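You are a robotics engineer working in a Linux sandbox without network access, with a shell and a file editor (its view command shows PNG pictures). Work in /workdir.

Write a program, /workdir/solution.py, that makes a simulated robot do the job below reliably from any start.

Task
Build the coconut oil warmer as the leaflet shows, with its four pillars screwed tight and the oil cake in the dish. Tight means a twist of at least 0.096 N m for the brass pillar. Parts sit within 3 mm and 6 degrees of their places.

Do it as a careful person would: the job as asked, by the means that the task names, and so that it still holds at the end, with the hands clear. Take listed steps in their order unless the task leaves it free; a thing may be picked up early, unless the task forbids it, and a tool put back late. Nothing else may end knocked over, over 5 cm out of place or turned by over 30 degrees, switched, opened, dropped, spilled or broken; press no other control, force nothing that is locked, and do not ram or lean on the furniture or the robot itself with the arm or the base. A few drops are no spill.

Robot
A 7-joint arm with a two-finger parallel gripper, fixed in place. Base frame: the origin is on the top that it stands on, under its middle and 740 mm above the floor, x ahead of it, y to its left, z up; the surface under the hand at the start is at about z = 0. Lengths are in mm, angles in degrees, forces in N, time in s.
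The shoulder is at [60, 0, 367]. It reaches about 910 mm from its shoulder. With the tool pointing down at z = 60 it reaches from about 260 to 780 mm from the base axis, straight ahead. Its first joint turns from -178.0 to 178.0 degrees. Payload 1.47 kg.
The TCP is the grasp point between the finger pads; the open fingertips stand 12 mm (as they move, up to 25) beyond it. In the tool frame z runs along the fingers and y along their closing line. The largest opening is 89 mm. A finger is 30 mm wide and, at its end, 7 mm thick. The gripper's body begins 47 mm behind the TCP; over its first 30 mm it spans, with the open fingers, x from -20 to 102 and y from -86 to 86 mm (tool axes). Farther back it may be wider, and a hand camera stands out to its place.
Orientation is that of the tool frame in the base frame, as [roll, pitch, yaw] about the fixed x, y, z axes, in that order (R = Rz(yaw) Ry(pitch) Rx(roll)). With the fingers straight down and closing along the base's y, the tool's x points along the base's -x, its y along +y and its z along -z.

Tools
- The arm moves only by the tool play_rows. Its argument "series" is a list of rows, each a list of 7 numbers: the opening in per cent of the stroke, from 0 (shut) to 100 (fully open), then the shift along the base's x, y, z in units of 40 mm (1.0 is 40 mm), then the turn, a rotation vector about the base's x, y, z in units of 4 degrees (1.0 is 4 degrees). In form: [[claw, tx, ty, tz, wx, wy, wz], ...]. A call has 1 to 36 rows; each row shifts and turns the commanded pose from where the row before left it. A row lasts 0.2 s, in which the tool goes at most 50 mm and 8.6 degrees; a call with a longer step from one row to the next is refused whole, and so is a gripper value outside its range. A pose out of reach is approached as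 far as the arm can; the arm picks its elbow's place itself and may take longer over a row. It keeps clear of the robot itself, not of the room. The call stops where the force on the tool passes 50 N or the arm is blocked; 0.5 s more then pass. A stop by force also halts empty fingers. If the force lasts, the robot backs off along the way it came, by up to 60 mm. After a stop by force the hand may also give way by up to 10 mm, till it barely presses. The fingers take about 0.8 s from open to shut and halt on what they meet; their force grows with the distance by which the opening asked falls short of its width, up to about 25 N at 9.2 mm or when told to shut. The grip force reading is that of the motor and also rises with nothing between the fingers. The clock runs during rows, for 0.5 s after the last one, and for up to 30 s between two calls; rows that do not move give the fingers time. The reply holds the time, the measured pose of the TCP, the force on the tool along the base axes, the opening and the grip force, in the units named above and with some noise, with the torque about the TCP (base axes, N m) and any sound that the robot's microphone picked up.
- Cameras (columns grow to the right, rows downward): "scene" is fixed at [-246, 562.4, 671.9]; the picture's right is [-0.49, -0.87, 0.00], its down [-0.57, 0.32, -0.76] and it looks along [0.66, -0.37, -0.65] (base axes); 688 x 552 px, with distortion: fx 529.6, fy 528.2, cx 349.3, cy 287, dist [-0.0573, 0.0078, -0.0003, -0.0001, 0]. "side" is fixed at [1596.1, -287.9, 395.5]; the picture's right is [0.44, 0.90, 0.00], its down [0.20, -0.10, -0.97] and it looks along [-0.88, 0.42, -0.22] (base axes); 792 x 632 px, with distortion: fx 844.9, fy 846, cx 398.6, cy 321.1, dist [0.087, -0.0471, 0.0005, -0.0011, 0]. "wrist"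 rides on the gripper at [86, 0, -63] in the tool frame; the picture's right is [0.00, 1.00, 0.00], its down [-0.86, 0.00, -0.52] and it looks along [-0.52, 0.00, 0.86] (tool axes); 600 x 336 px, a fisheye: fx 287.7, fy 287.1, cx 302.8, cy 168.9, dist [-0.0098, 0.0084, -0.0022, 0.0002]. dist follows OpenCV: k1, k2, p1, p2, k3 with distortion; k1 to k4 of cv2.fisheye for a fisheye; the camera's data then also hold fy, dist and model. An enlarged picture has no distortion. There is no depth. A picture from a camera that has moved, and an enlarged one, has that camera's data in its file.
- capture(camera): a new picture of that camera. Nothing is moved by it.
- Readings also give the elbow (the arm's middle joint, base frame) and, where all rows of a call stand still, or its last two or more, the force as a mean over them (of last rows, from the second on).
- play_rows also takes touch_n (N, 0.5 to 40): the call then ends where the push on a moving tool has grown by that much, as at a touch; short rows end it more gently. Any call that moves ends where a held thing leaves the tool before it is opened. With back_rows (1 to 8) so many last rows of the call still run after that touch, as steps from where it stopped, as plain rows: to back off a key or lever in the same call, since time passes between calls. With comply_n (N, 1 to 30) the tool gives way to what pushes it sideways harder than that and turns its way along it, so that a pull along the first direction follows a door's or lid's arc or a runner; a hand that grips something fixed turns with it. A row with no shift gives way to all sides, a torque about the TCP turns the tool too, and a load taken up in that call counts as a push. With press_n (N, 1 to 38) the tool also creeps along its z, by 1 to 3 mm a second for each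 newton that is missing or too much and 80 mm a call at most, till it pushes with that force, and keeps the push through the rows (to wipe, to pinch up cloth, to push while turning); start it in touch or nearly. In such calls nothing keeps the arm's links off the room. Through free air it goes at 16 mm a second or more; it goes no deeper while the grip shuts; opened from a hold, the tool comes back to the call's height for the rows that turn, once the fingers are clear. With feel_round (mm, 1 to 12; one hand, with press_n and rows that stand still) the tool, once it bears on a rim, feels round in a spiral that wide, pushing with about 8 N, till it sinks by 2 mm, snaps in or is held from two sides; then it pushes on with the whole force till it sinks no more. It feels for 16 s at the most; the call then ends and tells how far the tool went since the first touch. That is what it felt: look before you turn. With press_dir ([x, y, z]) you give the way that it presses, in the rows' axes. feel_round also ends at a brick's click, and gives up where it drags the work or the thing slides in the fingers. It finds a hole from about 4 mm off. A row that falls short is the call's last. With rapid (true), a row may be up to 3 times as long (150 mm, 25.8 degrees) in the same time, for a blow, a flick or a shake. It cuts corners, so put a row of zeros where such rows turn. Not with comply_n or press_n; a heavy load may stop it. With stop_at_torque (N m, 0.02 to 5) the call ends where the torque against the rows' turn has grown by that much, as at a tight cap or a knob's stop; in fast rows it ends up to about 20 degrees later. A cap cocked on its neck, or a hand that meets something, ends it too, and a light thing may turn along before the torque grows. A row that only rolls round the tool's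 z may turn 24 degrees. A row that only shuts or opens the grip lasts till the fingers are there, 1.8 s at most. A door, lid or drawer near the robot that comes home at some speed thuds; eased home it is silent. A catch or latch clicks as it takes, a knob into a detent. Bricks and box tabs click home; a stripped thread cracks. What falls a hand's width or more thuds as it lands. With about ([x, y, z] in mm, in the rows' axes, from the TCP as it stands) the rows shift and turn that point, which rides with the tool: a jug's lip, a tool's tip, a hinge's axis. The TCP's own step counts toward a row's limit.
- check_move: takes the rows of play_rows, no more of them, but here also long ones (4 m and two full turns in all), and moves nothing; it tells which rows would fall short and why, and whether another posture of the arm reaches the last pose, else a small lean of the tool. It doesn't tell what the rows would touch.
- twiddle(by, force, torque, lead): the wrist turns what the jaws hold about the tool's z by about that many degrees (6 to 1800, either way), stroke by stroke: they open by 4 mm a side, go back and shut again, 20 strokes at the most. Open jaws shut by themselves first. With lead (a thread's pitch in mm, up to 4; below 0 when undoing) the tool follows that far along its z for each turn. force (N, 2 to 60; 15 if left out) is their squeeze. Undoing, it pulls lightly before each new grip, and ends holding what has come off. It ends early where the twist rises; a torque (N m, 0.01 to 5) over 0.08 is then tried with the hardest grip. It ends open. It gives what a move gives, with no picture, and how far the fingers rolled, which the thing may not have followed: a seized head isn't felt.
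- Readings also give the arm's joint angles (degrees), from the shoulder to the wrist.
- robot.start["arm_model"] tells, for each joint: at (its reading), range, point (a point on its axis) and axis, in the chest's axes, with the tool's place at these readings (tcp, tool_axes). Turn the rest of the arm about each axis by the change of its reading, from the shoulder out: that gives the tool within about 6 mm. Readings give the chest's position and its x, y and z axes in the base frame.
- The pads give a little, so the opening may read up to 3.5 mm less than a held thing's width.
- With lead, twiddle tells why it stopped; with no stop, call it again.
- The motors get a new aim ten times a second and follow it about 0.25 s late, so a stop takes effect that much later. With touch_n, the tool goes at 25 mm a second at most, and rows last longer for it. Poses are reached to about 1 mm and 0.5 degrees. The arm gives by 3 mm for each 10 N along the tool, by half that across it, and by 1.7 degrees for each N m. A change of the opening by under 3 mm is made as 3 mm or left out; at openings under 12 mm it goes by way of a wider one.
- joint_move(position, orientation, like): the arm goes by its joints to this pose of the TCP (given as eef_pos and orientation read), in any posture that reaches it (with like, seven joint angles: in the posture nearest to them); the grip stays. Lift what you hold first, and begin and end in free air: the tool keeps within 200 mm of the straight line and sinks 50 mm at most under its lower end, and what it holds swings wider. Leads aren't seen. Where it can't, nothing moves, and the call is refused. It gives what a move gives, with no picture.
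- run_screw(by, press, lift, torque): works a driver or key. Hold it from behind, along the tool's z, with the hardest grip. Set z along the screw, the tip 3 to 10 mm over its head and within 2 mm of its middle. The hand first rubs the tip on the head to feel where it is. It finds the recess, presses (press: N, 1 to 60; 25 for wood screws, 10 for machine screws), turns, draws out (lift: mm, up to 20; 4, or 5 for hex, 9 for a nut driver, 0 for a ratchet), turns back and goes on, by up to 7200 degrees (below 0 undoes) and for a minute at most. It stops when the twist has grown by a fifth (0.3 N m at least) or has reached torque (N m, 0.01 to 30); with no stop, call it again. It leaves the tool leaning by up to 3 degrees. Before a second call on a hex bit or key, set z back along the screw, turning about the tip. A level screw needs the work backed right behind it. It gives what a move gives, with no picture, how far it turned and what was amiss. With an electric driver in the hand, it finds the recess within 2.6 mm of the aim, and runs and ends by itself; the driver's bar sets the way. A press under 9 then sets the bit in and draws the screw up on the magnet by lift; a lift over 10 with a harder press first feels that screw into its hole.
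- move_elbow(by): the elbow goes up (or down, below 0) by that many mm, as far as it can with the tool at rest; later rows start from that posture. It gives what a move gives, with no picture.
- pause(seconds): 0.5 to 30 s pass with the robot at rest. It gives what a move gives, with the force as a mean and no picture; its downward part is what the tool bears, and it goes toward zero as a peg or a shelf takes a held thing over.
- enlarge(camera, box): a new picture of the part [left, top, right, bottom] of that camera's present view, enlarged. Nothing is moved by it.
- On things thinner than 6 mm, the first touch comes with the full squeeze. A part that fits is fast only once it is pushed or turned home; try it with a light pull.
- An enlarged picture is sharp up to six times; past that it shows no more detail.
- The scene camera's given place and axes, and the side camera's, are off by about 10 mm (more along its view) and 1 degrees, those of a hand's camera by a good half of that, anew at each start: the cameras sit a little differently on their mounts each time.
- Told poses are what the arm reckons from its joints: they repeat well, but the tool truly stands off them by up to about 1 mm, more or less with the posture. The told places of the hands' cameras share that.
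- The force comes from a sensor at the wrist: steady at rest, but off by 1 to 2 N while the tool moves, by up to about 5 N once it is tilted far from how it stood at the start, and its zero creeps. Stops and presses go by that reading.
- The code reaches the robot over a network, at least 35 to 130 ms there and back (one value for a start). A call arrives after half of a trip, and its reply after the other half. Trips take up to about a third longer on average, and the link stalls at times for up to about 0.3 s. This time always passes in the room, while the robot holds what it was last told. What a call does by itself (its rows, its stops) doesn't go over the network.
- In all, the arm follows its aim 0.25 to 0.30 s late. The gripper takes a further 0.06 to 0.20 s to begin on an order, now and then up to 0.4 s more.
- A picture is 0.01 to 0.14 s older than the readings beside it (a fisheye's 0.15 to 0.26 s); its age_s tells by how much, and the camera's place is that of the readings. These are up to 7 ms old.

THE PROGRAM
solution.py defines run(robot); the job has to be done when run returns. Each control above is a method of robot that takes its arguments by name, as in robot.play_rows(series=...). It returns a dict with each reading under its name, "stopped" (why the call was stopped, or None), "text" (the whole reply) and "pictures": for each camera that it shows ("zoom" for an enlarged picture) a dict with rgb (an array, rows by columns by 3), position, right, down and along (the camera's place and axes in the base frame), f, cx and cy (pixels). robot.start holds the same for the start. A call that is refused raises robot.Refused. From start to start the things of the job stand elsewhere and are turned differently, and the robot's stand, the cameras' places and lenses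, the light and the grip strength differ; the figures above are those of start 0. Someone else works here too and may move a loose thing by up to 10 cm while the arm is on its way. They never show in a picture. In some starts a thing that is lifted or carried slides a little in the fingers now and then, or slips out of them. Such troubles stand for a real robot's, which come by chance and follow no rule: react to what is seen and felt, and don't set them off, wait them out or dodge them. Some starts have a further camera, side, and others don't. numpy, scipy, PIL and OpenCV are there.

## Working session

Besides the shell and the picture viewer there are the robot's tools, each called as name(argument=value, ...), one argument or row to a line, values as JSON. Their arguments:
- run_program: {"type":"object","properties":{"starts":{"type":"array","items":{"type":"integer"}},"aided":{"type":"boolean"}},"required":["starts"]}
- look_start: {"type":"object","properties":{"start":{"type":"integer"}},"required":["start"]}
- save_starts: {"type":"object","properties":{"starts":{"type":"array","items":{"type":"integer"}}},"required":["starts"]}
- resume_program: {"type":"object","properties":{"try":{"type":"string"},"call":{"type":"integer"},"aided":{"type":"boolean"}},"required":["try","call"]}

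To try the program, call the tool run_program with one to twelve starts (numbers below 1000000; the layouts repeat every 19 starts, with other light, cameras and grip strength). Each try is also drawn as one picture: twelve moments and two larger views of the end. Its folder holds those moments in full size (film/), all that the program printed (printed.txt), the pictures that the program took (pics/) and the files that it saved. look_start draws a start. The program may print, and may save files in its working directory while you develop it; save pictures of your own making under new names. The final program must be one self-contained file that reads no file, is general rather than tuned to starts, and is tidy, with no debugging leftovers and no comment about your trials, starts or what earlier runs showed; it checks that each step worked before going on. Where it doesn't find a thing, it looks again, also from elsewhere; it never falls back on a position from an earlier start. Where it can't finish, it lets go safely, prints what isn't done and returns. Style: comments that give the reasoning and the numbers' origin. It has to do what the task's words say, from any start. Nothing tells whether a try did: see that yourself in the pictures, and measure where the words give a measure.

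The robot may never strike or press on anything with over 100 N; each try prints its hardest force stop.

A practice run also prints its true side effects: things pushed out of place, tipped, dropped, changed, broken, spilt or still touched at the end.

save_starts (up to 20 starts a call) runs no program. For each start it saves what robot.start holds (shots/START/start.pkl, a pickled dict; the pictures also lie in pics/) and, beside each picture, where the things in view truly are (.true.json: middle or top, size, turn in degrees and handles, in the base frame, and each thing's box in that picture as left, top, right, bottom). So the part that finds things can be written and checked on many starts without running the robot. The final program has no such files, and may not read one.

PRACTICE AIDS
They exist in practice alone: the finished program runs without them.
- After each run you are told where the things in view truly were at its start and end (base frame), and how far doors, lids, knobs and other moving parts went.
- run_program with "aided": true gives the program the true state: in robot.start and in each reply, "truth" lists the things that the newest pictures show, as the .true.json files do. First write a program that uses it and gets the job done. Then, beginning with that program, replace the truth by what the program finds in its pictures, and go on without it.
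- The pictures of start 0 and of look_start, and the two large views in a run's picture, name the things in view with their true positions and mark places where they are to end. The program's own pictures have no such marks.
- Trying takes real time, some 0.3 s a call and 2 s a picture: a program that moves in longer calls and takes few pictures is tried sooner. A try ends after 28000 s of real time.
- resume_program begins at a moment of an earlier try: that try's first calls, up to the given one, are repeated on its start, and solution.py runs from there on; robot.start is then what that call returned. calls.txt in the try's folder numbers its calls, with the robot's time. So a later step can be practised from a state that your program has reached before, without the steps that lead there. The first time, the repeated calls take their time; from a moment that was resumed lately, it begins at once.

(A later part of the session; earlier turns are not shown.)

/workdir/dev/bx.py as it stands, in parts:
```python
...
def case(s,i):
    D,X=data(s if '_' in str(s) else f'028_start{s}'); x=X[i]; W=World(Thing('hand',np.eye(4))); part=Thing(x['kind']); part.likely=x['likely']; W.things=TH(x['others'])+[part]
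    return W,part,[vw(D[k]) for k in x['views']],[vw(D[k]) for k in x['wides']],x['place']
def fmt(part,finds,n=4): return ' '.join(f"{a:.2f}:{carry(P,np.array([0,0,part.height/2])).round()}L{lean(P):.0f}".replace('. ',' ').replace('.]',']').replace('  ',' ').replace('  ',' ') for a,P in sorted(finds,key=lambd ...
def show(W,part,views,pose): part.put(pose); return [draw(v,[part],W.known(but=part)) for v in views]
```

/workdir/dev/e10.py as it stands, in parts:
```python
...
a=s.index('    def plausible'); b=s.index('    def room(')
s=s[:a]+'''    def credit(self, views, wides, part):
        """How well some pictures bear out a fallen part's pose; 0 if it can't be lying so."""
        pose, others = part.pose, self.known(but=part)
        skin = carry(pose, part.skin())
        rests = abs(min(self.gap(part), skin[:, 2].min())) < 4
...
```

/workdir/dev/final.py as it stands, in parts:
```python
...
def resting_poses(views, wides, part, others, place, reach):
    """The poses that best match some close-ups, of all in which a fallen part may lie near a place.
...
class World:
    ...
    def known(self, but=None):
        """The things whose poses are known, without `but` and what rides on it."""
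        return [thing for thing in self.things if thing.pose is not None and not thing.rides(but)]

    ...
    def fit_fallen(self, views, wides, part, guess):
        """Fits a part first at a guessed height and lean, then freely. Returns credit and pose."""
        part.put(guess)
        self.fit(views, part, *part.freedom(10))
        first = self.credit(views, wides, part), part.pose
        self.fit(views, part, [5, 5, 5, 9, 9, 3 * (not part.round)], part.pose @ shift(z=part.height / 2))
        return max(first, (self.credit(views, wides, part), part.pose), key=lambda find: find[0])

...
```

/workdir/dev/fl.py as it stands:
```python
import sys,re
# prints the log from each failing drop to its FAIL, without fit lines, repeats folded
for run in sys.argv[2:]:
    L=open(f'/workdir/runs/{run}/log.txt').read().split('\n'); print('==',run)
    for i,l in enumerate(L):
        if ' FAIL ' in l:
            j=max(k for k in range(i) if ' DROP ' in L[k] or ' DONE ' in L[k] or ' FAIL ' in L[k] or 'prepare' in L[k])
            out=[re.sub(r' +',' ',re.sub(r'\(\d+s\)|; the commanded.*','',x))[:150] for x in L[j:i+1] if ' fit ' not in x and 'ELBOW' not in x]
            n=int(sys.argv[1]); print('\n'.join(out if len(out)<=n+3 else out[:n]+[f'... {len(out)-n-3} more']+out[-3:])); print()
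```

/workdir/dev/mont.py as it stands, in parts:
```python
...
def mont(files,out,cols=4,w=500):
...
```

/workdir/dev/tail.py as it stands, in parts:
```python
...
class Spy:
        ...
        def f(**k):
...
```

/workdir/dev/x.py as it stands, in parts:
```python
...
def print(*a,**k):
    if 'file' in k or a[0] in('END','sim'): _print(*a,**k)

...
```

```bash
cd /workdir/dev; python3 fl.py 16 033_start44 033_start46 033_start47 033_start48 033_start49 033_start50
```

```text
== 033_start44
2175.9 DROP dish 32.0 [ 532. -183. 175.] 0.0
2175.9 #1235 try_travel TROUBLE a move was stopped: the held thing left the tool
2177.6 #1236 recover [505. -21. 261. 3. -24. -0.] w0.0 g22.3 e48 
2201.9 #1258 examine dish X18 [ 532. -183.] 0.07:[ 490. -134. 135.]L108 0.06:[ 487. -135. 128.]L66 0.00:[ 535. -194. 117.]L0 
2242.3 #1280 examine dish X19 [ 470. -107.] 0.30:[ 486. -124. 55.]L72 0.28:[ 483. -120. 49.]L90 0.27:[ 489. -122. 51.]L72 
2287.9 #1304 examine dish X20 [ 594. -183.] 0.00:[ 529. -182. 117.]L0 0.00:[ 556. -152. 135.]L90 0.00:[ 560. -138. 135.]L90 
2328.3 #1326 examine dish X21 [ 470. -183.] 0.15:[ 485. -132. 131.]L75 0.14:[ 479. -132. 121.]L104 0.00:[ 542. -182. 117.]L0 
2368.9 #1347 examine dish X22 [ 532. -121.] 0.31:[ 487. -126. 49.]L90 0.30:[ 483. -119. 49.]L90 0.29:[ 483. -119. 49.]L90 
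2413.1 #1370 examine dish X23 [ 532. -245.] 0.00:[ 538. -181. 117.]L0 0.00:[ 515. -242. 135.]L90 0.00:[ 511. -225. 135.]L90 
2413.1 #1370 spot_fallen dish not found 
2460.2 #1395 examine dish X24 [ 471. -140.] 0.33:[ 487. -125. 51.]L62 0.29:[ 482. -123. 49.]L90 0.24:[ 482. -110. 49.]L90 
2460.2 #1395 spot_fallen dish not found 
2477.3 #1399 spot_fallen dish not found 
2483.8 #1404 spot_fallen dish not found 
2487.6 #1408 spot_fallen dish not found 
2491.8 #1412 spot_fallen dish not found 
... 10 more
2548.4 #1458 recover [ 566. -102. 400. -0. 31. -0.] w88.9 g0.0 e-2 
2579.0 #1483 examine dish X25 [ 532. -183.] 0.00:[ 529. -182. 117.]L0 0.00:[ 484. -144. 134.]L72 0.00:[ 496. -147. 135.]L90 
2579.0 FAIL dish too many looks

== 033_start46
 635.9 DROP pillar 32.0 [ 460. -358. 104.] 0.0
 635.9 #311 try_travel TROUBLE a move was stopped: the held thing left the tool
 640.4 #313 recover [536. -42. 293. 3. -0. 0.] w0.0 g22.0 e14 
 664.8 #336 examine pillar X5 [ 460. -357.] 0.20:[ 510. -412. 31.]L90 0.00:[ 467. -356. 68.]L0 0.00:[ 504. -321. 19.]L108 
 700.8 #358 examine pillar X6 [ 494. -287.] 0.65:[ 496. -288. 9.]L90 0.57:[ 496. -288. 9.]L91 0.53:[ 485. -285. 9.]L90 
 743.6 #384 examine pillar X7 [ 522. -357.] 0.25:[ 537. -306. 9.]L90 0.21:[ 528. -298. 9.]L90 0.17:[ 534. -306. 9.]L90 
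 779.8 #405 examine pillar X8 [ 398. -357.] 0.20:[ 360. -340. 105.]L90 0.16:[ 372. -324. 111.]L103 0.00:[ 463. -364. 68.]L0 
 816.8 #428 examine pillar X9 [ 460. -295.] 0.64:[ 496. -288. 9.]L90 0.53:[ 495. -290. 12.]L95 0.52:[ 485. -285. 9.]L90 
 858.0 #452 examine pillar X10 [ 460. -419.] 0.29:[ 488. -442. 31.]L90 0.27:[ 487. -444. 31.]L90 0.26:[ 489. -442. 31.]L90 
 858.0 #452 spot_fallen pillar FOUND [ 495.83 -287.95 9. ] lean 90 
 858.0 #453 choose_grasp pillar [545. -33. 26. 17. -0. -0.] open 34 theta 90 out [ 0. 0. 45.] 
 888.1 #465 pick pillar [546. -33. 71. 17. -0. -0.] w17.6 g27.6 e41 
 888.1 #465 choose_seating pillar NONE 
 888.1 #466 choose_seating pillar [478. -64. 26. 159. 1. -0.] fall 0 RELAY 
 888.1 #467 choose_grasp pillar [495. -65. 30. -20. 40. 0.] open 34 theta 50 out [ 0. 0. 45.] 
 888.1 #468 choose_seating pillar [478. -64. 26. 159. 1. -0.] fall 0 RELAY 
... 211 more
1107.8 #797 choose_seating pillar [397. -24. 70. 0. -0. -0.] fall 0 RELAY 
1121.6 #803 play_rows {'touch_n': 4} eef_pos: [423.9, -160.9, 69.0] | wrist_force: [0.0, -0.1, 1.0] | width: 17.6 | stopped in row 18: TOUCH
1137.5 FAIL pillar too many looks

1336.6 DROP pillar 32.0 [ 422. -161. 79.] 0.0
1336.6 #1422 try_travel TROUBLE a move was stopped: the held thing left the tool
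1341.1 #1424 recover [398. -24. 269. -0. -0. -1.] w0.0 g22.2 e126 
1363.7 #1448 check_move {} would fall short: row 14, 15, 16, 17, 18, 19, 20 (row 14: joint 1, 6, 7 at its end (1 is at the shoulder); short by 4.0 mm 
1363.7 #1449 check_move {} would fall short: row 15, 16, 17, 18, 19, 20 (row 15: joint 6, 7 at its end (1 is at the shoulder); short by 10.0 mm and 7.
1363.7 #1450 check_move {} would fall short: row 16, 17, 18, 19, 20 (row 16: joint 6, 7 at its end (1 is at the shoulder); short by 12.0 mm and 8.0 de
1363.7 #1451 check_move {} would fall short: row 15, 16, 17, 18, 19, 20, 21 (row 15: joint 6, 7 at its end (1 is at the shoulder); short by 11.0 mm an
1363.7 #1452 check_move {} would fall short: row 16, 17, 18, 19, 20, 21 (row 16: joint 6, 7 at its end (1 is at the shoulder); short by 11.0 mm and 9.
1363.7 #1453 check_move {} would fall short: row 12, 14, 15, 16, 17, 18, 19 (row 12: joint 1, 6 at its end (1 is at the shoulder); short by 12.0 mm an
1363.7 #1454 check_move {} would fall short: row 14, 16, 17, 18, 19, 20, 21 (row 14: joint 1, 6 at its end (1 is at the shoulder); short by 9.0 mm and
1363.7 #1455 check_move {} would fall short: row 18, 19, 20, 21, 22 (row 18: joint 6, 7 at its end (1 is at the shoulder); short by 14.0 mm and 8.0 de
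1363.7 #1456 check_move {} would fall short: row 16, 17, 18, 19, 20, 21 (row 16: joint 6, 7 at its end (1 is at the shoulder); short by 10.0 mm and 7.
1363.7 #1457 check_move {} would fall short: row 10, 12, 14, 16, 17, 18, 19, 20 (row 10: joint 1, 6 at its end (1 is at the shoulder); short by 9.0 mm
1363.7 #1458 check_move {} would fall short: row 14, 15, 16, 17, 18, 19, 20 (row 14: joint 1, 6, 7 at its end (1 is at the shoulder); short by 4.0 mm 
1363.7 #1459 check_move {} would fall short: row 15, 16, 17, 18, 19, 20 (row 15: joint 6, 7 at its end (1 is at the shoulder); short by 10.0 mm and 7.
1363.7 #1460 check_move {} would fall short: row 11, 12, 13, 14, 15, 16, 17, 18, 19, 20, 21 (row 11: joint 6, 7 at its end (1 is at the shoulder); sho
... 745 more
1919.7 #2501 choose_seating pillar [397. -24. 70. 0. -1. -0.] fall 0 RELAY 
1933.5 #2507 play_rows {'touch_n': 4} eef_pos: [423.7, -161.1, 70.0] | wrist_force: [-0.2, 0.0, 1.8] | width: 17.9 | stopped in row 19: TOUCH
1949.7 FAIL pillar too many looks

== 033_start47
1709.3 DROP cake 32.0 [423. 275. 209.] 0.0
1709.3 #956 try_travel TROUBLE a move was stopped: the held thing left the tool
1710.9 #957 recover [454. 37. 284. -2. 1. -0.] w0.0 g22.5 e-1 
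1733.5 #979 examine cake X13 [422. 275.] 0.74:[425. 278. 129.]L96 0.72:[425. 278. 129.]L96 0.64:[424. 278. 129.]L84 
1733.5 #979 spot_fallen cake FOUND [425.37 278.08 128.99] lean 84 
1733.5 #979 choose_grasp cake NONE 
1760.9 #992 play_rows {'touch_n': 2} eef_pos: [427.4, 269.6, 173.8] | wrist_force: [0.2, 0.0, 0.3] | width: 0.0 | stopped in row 9: TOUCH
1770.7 #996 drag [452. 35. 251. 74. -0. 0.] w0.0 g22.3 e3 
1770.7 #997 pick cake [452. 35. 252. 74. -0. -0.] w0.0 g22.3 e3 
1770.7 #997 choose_grasp cake NONE 
1783.3 #1007 play_rows {'touch_n': 2} eef_pos: [428.2, 269.2, 174.4] | wrist_force: [0.0, 0.3, 0.6] | width: 0.0 | stopped in row 8: TOUCH
1792.8 #1011 drag [453. 35. 252. 76. 0. 0.] w0.0 g22.0 e3 
1792.8 #1012 pick cake [453. 35. 253. 76. 0. 0.] w0.0 g22.0 e3 
1792.8 #1012 choose_grasp cake NONE 
1805.6 #1022 play_rows {'touch_n': 2} eef_pos: [423.2, 281.7, 173.8] | wrist_force: [0.1, 0.1, 0.3] | width: 0.0 | stopped in row 9: TOUCH
1815.2 #1026 drag [461. 39. 253. 70. -0. -0.] w0.0 g22.6 e3 
... 13 more
2071.5 #1199 choose_grasp cake NONE 
2090.2 #1204 pick cake [458. 38. 255. 69. -0. 0.] w0.0 g22.4 e1 
2099.6 FAIL cake too many looks

2127.9 DROP lid 32.0 [397. 119. 118.] 0.0
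2127.9 #1235 try_travel TROUBLE a move was stopped: the held thing left the tool
2132.3 #1237 recover [356. 20. 279. -16. 0. 0.] w0.0 g20.3 e-5 
2155.0 #1259 examine lid X21 [397. 119.] 0.76:[371. 67. 14.]L0 0.34:[377. 71. 14.]L180 0.32:[377. 68. 19.]L130 
2155.0 #1259 spot_fallen lid FOUND [370.66 66.78 14. ] lean 0 
2155.0 #1260 choose_grasp lid [318. 12. 41. 0. 0. -0.] open 32 theta 0 out [ 0. 0. 45.] 
2184.8 #1276 pick lid [317. 12. 86. 0. -0. 0.] w15.6 g27.9 e16 
2184.8 #1277 choose_seating lid [454. 37. 175. -1. 0. -0.] fall 0 
2193.9 #1285 play_rows {'touch_n': 5} eef_pos: [423.5, 274.6, 191.2] | wrist_force: [0.6, -0.2, 0.3] | width: 15.6 | stopped in row 5: TOUCH
2195.4 #1285 lower lid False off [ 1.12 0.12 15.87] lean 0.4 F [0.6, -0.2, 0.3] 
2195.4 #1285 advance TROUBLE the lid won't go down into its place
2198.7 #1287 recover [454. 37. 216. -1. -0. -0.] w15.6 g28.6 e4 
2198.7 #1288 choose_seating lid [454. 37. 175. 30. 0. 0.] fall 0 
2206.3 #1296 play_rows {'touch_n': 5} eef_pos: [423.4, 274.0, 191.1] | wrist_force: [0.5, -0.2, 0.7] | width: 15.6 | stopped in row 4: TOUCH
2207.7 #1296 lower lid False off [ 0.88 0.21 15.97] lean 0.2 F [0.5, -0.2, 0.7] 
2207.7 #1296 advance TROUBLE the lid won't go down into its place
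... 19 more
2269.9 #1346 lower lid False off [ 0.71 0.63 16.39] lean 0.1 F [0.6, -0.2, -0.5] 
2269.9 #1346 advance TROUBLE the lid won't go down into its place
2269.9 FAIL lid the lid won't go down into its place

== 033_start48
2191.8 DROP dipper 32.0 [516. -62. 100.] 0.0
2191.8 #1303 try_travel TROUBLE a move was stopped: the held thing left the tool
2193.3 #1304 recover [461. -8. 254. 3. 1. -0.] w0.0 g22.4 e3 
2216.0 #1326 examine dipper X20 [516. -62.] 0.53:[548. -20. 24.]L79 0.47:[550. -15. 24.]L101 0.44:[548. -23. 36.]L72 
2253.5 #1347 examine dipper X21 [562. 8.] 0.67:[561. 5. 20.]L100 0.66:[561. 5. 20.]L100 0.46:[548. -20. 24.]L77 
2282.6 #1364 examine dipper X22 [ 236. -239.] 0.56:[ 263. -264. 10.]L90 0.54:[ 254. -268. 10.]L90 0.53:[ 232. -205. 10.]L90 
2319.4 #1385 examine dipper X23 [578. -62.] 0.51:[558. -1. 25.]L95 0.48:[549. -18. 26.]L84 0.44:[550. -16. 25.]L101 
2355.5 #1406 examine dipper X24 [454. -62.] 0.15:[507. -74. 53.]L90 0.00:[517. -63. 77.]L0 0.00:[484. -80. 53.]L90 
2391.2 #1427 examine dipper X25 [516. 0.] 0.68:[561. 5. 20.]L100 0.68:[561. 5. 20.]L99 0.48:[553. -10. 23.]L101 
2391.2 #1427 spot_fallen dipper FOUND [560.63 4.51 20.08] lean 100 
2391.2 #1428 choose_grasp dipper [514. 3. 35. 59. -25. -0.] open 36 theta 75 out [ 0. 0. 45.] 
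2433.3 #1452 pick dipper [516. 3. 80. 59. -24. -0.] w19.6 g28.1 e69 
2433.3 #1452 choose_seating dipper NONE 
2433.3 #1453 choose_seating dipper [486. -39. 31. 159. -14. -3.] fall 0 RELAY 
2433.3 #1454 choose_grasp dipper [477. -38. 29. -21. 45. 0.] open 36 theta 45 out [ 0. 0. 45.] 
2433.3 #1455 choose_seating dipper [486. -39. 31. 159. -14. -3.] fall 0 RELAY 
... 1 more
2500.5 #1502 examine dipper X26 [ 453. -324.] 0.61:[ 453. -327. 10.]L90 0.60:[ 453. -327. 10.]L90 0.59:[ 453. -327. 10.]L88 
2528.6 #1518 examine dipper X27 [ 235. -240.] 0.52:[ 234. -204. 10.]L90 0.51:[ 225. -210. 10.]L90 0.51:[ 221. -211. 10.]L90 
2528.6 FAIL dipper too many looks

== 033_start49
 545.2 DROP pillar 32.0 [530. 282. 98.] 0.0
 545.2 #277 try_travel TROUBLE a move was stopped: the held thing left the tool
 549.5 #279 recover [548. 31. 287. 3. -0. 0.] w0.0 g21.5 e3 
 573.4 #302 examine pillar X3 [530. 282.] 0.36:[572. 215. 11.]L85 0.33:[570. 224. 20.]L108 0.32:[562. 228. 44.]L0 
 612.3 #327 examine pillar X4 [574. 210.] 0.63:[575. 205. 9.]L90 0.62:[575. 205. 9.]L90 0.57:[570. 215. 9.]L90 
 642.4 #347 examine pillar X5 [408. 81.] 0.15:[422. 86. 65.]L90 0.14:[402. 111. 64.]L90 0.12:[425. 76. 65.]L90 
 679.5 #370 examine pillar X6 [592. 282.] 0.41:[574. 215. 25.]L93 0.40:[572. 217. 19.]L79 0.33:[640. 248. 31.]L90 
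 714.1 #391 examine pillar X7 [468. 282.] 0.80:[426. 278. 64.]L0 0.10:[430. 281. 124.]L12 0.00:[522. 283. 68.]L0 
 714.1 #391 spot_fallen pillar FOUND [425.89 278.37 64.1 ] lean 0 
 714.1 #391 choose_grasp pillar NONE 
 714.1 #391 pick TROUBLE the hand has no way to the pillar
 745.8 #392 recover [511. 21. 400. -70. -0. 0.] w88.8 g0.1 e25 
 775.0 #418 examine pillar X8 [426. 278.] 0.45:[422. 285. 64.]L0 0.16:[430. 284. 124.]L10 0.00:[522. 283. 68.]L0 
 812.3 #443 examine pillar X9 [574. 209.] 0.60:[575. 205. 10.]L90 0.58:[575. 205. 9.]L90 0.53:[570. 215. 10.]L90 
 848.9 #465 examine pillar X10 [488. 278.] 0.24:[563. 231. 22.]L78 0.23:[552. 245. 25.]L97 0.16:[543. 258. 31.]L101 
 848.9 FAIL pillar too many looks

== 033_start50
 747.8 DROP pillar 32.0 [748. 145. 137.] 0.0
 747.8 #351 try_travel TROUBLE a move was stopped: the held thing left the tool
 752.2 #353 recover [683. 12. 324. -1. 16. 0.] w0.0 g21.9 e-33 
 776.2 #376 examine pillar X3 [748. 146.] 0.41:[706. 177. 31.]L90 0.37:[716. 180. 31.]L90 0.33:[716. 178. 31.]L90 
 813.8 #399 examine pillar X4 [945. 476.] 0.93:[958. 474. 9.]L90 0.87:[959. 474. 9.]L90 0.76:[949. 479. 9.]L90 
 813.8 #399 spot_fallen pillar FOUND [958.47 473.71 9. ] lean 90 
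 813.8 #399 choose_grasp pillar NONE 
 813.8 #399 pick TROUBLE the hand has no way to the pillar
 824.1 #400 recover [590. 14. 400. -69. -0. 0.] w88.8 g0.1 e1 
 856.1 #427 examine pillar X5 [958. 474.] 0.91:[959. 474. 9.]L90 0.86:[959. 474. 8.]L90 0.76:[949. 479. 9.]L90 
 856.1 #427 spot_fallen pillar FOUND [958.5 473.68 9. ] lean 90 
 856.1 #427 choose_grasp pillar NONE 
 856.1 #427 pick TROUBLE the hand has no way to the pillar
 866.4 #428 recover [590. 14. 400. -70. 0. 0.] w88.8 g0.2 e12 
 898.0 #455 examine pillar X6 [959. 474.] 0.91:[959. 474. 9.]L90 0.85:[959. 474. 8.]L90 0.75:[949. 479. 9.]L90 
 898.0 #455 spot_fallen pillar FOUND [958.75 473.74 9. ] lean 90 
... 15 more
1025.7 #540 choose_grasp pillar NONE 
1025.7 #540 pick TROUBLE the hand has no way to the pillar
1025.7 FAIL pillar the hand has no way to the pillar
```

```bash
cd /workdir/runs && awk '$1>885 && $1<1010' 033_start46/log.txt | grep -v " fit \|check_move" | cut -c1-170 | head -50; echo; grep ELBOW 033_start44/log.txt | awk '{print $1,$4,$5,$6,$7,$8,$9,$10,$11,$12,$13,$14,$15,$16,$17}' | awk '($3>140||$3<-140)' | head -12; cat ../dev/bx.py
```

```text
 888.1 #465 pick pillar [546. -33.  71.  17.  -0.  -0.] w17.6 g27.6 e41 (28s)
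 888.1 #465 choose_seating pillar NONE (0s)
 888.1 #466 choose_seating pillar [478. -64.  26. 159.   1.  -0.] fall 0 RELAY (0s)
 888.1 #467 choose_grasp pillar [495. -65.  30. -20.  40.   0.] open 34 theta 50 out [ 0.  0. 45.] (1s)
 888.1 #468 choose_seating pillar [478. -64.  26. 159.   1.  -0.] fall 0 RELAY (0s)
 896.5    #474 play_rows {'touch_n': 4} eef_pos: [269.6, -430.3, 26.2] | wrist_force: [0.3, -0.5, -0.5] | width: 17.6 | stopped in row 19: TOUCH
 945.6 #509 examine pillar X11 [ 272. -458.] 0.70:[ 270. -453.    9.]L90 0.70:[ 270. -453.    9.]L90 0.58:[ 271. -464.    9.]L90 (36s)
 945.6 #509 spot_fallen pillar FOUND [ 269.62 -453.19    9.  ] lean 90 (36s)
 945.6 #510 choose_grasp pillar [495. -65.  30. -20.  40.   0.] open 34 theta 50 out [ 0.  0. 45.] (7s)
 965.7    #516 ELBOW play_rows 215 [-176.  -54.  120.  153.  -21.  -38.   75.] [ 266. -398.   92.]
 968.6    #517 ELBOW move_elbow 216 [-176.  -54.  120.  153.  -21.  -38.   75.] [ 266. -398.   92.]
 969.6    #518 ELBOW pause 216 [-176.  -54.  120.  153.  -21.  -38.   75.] [ 266. -398.   92.]
 970.7    #520 ELBOW play_rows 216 [-175.  -54.  120.  153.  -21.  -38.   76.] [ 265. -398.   92.]
 971.8    #521 ELBOW play_rows 256 [-175.  -93.  109.  133.  -39.  -54.  120.] [ 271. -449.   31.]
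 975.9    #522 ELBOW play_rows 255 [-175.  -94.  109.  133.  -39.  -54.  119.] [ 270. -450.   30.]
 976.8    #523 ELBOW play_rows 255 [-175.  -94.  109.  133.  -39.  -54.  119.] [ 270. -450.   30.]
 978.0    #524 ELBOW pause 255 [-175.  -94.  109.  133.  -39.  -54.  119.] [ 270. -450.   30.]
 979.2    #525 ELBOW play_rows 259 [-175.  -89.  104.  136.  -46.  -55.  119.] [ 270. -449.   75.]
 981.4    #526 ELBOW pause 259 [-175.  -89.  104.  136.  -46.  -55.  119.] [ 270. -449.   75.]
 982.5 #527 pick pillar [495. -65.  75. -20.  40.  -0.] w17.9 g27.7 e259 (33s)
 982.5 #534 choose_seating pillar NONE (5s)
 982.5 #614 choose_seating pillar [407. -21.  51.  52. -46.  -7.] fall 0 RELAY (8s)
 982.5 #615 choose_grasp pillar [397. -24.  69.   0.  -0.  -0.] open 34 theta 0 out [ 0.  0. 45.] (1s)
 982.5 #627 choose_seating pillar [407. -21.  51.  52. -46.  -7.] fall 0 RELAY (8s)
 982.5    #639 ELBOW play_rows 266 [-175.  -94.   99.  142.  -53.  -66.  125.] [ 219. -418.   86.]
1006.0    #640 ELBOW move_elbow 266 [-175.  -94.   99.  142.  -53.  -66.  125.] [ 219. -418.   86.]
1007.0    #641 ELBOW play_rows 253 [-174.  -88.   95.  142.  -65.  -74.  113.] [ 253. -368.  103.]
1009.1    #642 ELBOW move_elbow 243 [-175.  -75.   98.  143.  -69.  -63.  107.] [ 254. -368.  103.]

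1176.4 play_rows 167 [ 43. 36. -62. 132. 172. 14. -131.] [ 507. -234. 166.]
1178.3 move_elbow 167 [ 43. 36. -62. 132. 172. 14. -131.] [ 507. -234. 166.]
1179.2 pause 167 [ 43. 36. -62. 132. 172. 14. -131.] [ 507. -234. 166.]
1180.3 play_rows 172 [ 44. 37. -62. 132. 171. 13. -129.] [ 508. -234. 167.]
1181.9 play_rows 232 [ 46. 55. -59. 132. 168. 22. -110.] [ 507. -234. 107.]
1184.2 play_rows 244 [ 47. 59. -59. 131. 168. 24. -105.] [ 508. -234. 96.]
1185.6 play_rows 244 [ 47. 59. -59. 132. 167. 24. -106.] [ 506. -234. 95.]
1186.4 play_rows 244 [ 47. 59. -59. 132. 167. 24. -106.] [ 507. -234. 96.]
1187.3 play_rows 244 [ 47. 59. -59. 132. 167. 24. -106.] [ 507. -234. 96.]
1188.1 play_rows 247 [ 47. 61. -58. 131. 169. 24. -105.] [ 507. -234. 87.]
1190.3 play_rows 247 [ 47. 61. -58. 131. 169. 24. -105.] [ 507. -234. 87.]
1191.3 play_rows 249 [ 52. 58. -61. 135. 168. 24. -104.] [ 492. -221. 103.]
from sh import *
import time,functools,resource
@functools.lru_cache(1)
def data(s): r=f'/workdir/runs/{s}'; return {d['id']:d for d in pickle.load(open(r+'/fits.pkl','rb'))},pickle.load(open(r+'/exam.pkl','rb'))
def case(s,i):
    D,X=data(s if '_' in str(s) else f'028_start{s}'); x=X[i]; W=World(Thing('hand',np.eye(4))); part=Thing(x['kind']); part.likely=x['likely']; W.things=TH(x['others'])+[part]
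    return W,part,[vw(D[k]) for k in x['views']],[vw(D[k]) for k in x['wides']],x['place']
def fmt(part,finds,n=4): return ' '.join(f"{a:.2f}:{carry(P,np.array([0,0,part.height/2])).round()}L{lean(P):.0f}".replace('. ',' ').replace('.]',']').replace('  ',' ').replace('  ',' ') for a,P in sorted(finds,key=lambda f:-f[0])[:n])
def show(W,part,views,pose): part.put(pose); return [draw(v,[part],W.known(but=part)) for v in views]
```

```bash
cd /workdir/runs && for s in 033* 031* 030* 025*; do echo -n "$s: "; grep "ELBOW move_elbow" $s/log.txt | awk '{v=$5<0?-$5:$5; if(v>95) printf "%s(%s) ",$5,$1}' | cut -c1-200; echo; done | grep "("; awk '$1>1140 && $1<1180' 033_start44/log.txt | grep -v " fit " | cut -c1-170; cd ../dev; cat > t33.py <<'E'
from bx import *
ims=[]
for run,i in (('033_start46',6),('033_start49',4),('033_start48',26)):
    W,part,views,wides,place=case(run,i)
    poses=part.likely+resting_poses(views,wides,part,W.known(),place,44)
    finds=[W.fit_fallen(views,wides,part,p) for p in poses]; print(fmt(part,finds))
    ims+=show(W,part,views,max(finds,key=lambda f:f[0])[1])
mont(ims,'/workdir/v/a.png',3,520)
E
python3 t33.py
```

```text
033_start44: 167(1178.3) 
033_start46: 216(968.6) 266(1006.0) 243(1009.1) 176(1012.3) 127(1015.7) 113(1019.0) 122(1022.2) 129(1025.4) 136(1028.8) 162(1032.0) 
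033_start49: 106(1379.3) 114(1382.2) 
030_start43: 96(890.6) 
1156.8 #620 pick pillar [358.  33.  80. -24. -39.  13.] w17.6 g28.2 e28 (33s)
1156.8 #621 choose_seating pillar [505. -27.  87. -14.  50.   0.] fall 0  (1s)
1171.1    #628 ELBOW play_rows 36 [  19.    9.  -26.  136.  121.   -4. -107.] [ 510. -143.  204.]
1173.3    #629 ELBOW play_rows 75 [  52.   14.  -76.  141.  159.   16. -146.] [ 486. -222.  214.]
1175.3    #630 ELBOW move_elbow 47 [  43.    9.  -68.  140.  166.   14. -158.] [ 486. -222.  215.]
1176.4    #631 ELBOW play_rows 167 [  43.   36.  -62.  132.  172.   14. -131.] [ 507. -234.  166.]
1178.3    #632 ELBOW move_elbow 167 [  43.   36.  -62.  132.  172.   14. -131.] [ 507. -234.  166.]
1179.2    #633 ELBOW pause 167 [  43.   36.  -62.  132.  172.   14. -131.] [ 507. -234.  166.]
0.65:[ 496 -288 9]L90 0.58:[ 496 -288 10]L91 0.53:[ 485 -285 9]L90 0.51:[ 495 -290 13]L96
0.63:[575 205 9]L90 0.58:[570 215 9]L90 0.47:[576 206 10]L90 0.43:[570 214 18]L106
0.61:[ 453 -327 10]L90 0.60:[ 453 -327 10]L90 0.55:[ 453 -327 10]L88 0.55:[ 453 -327 10]L88
```

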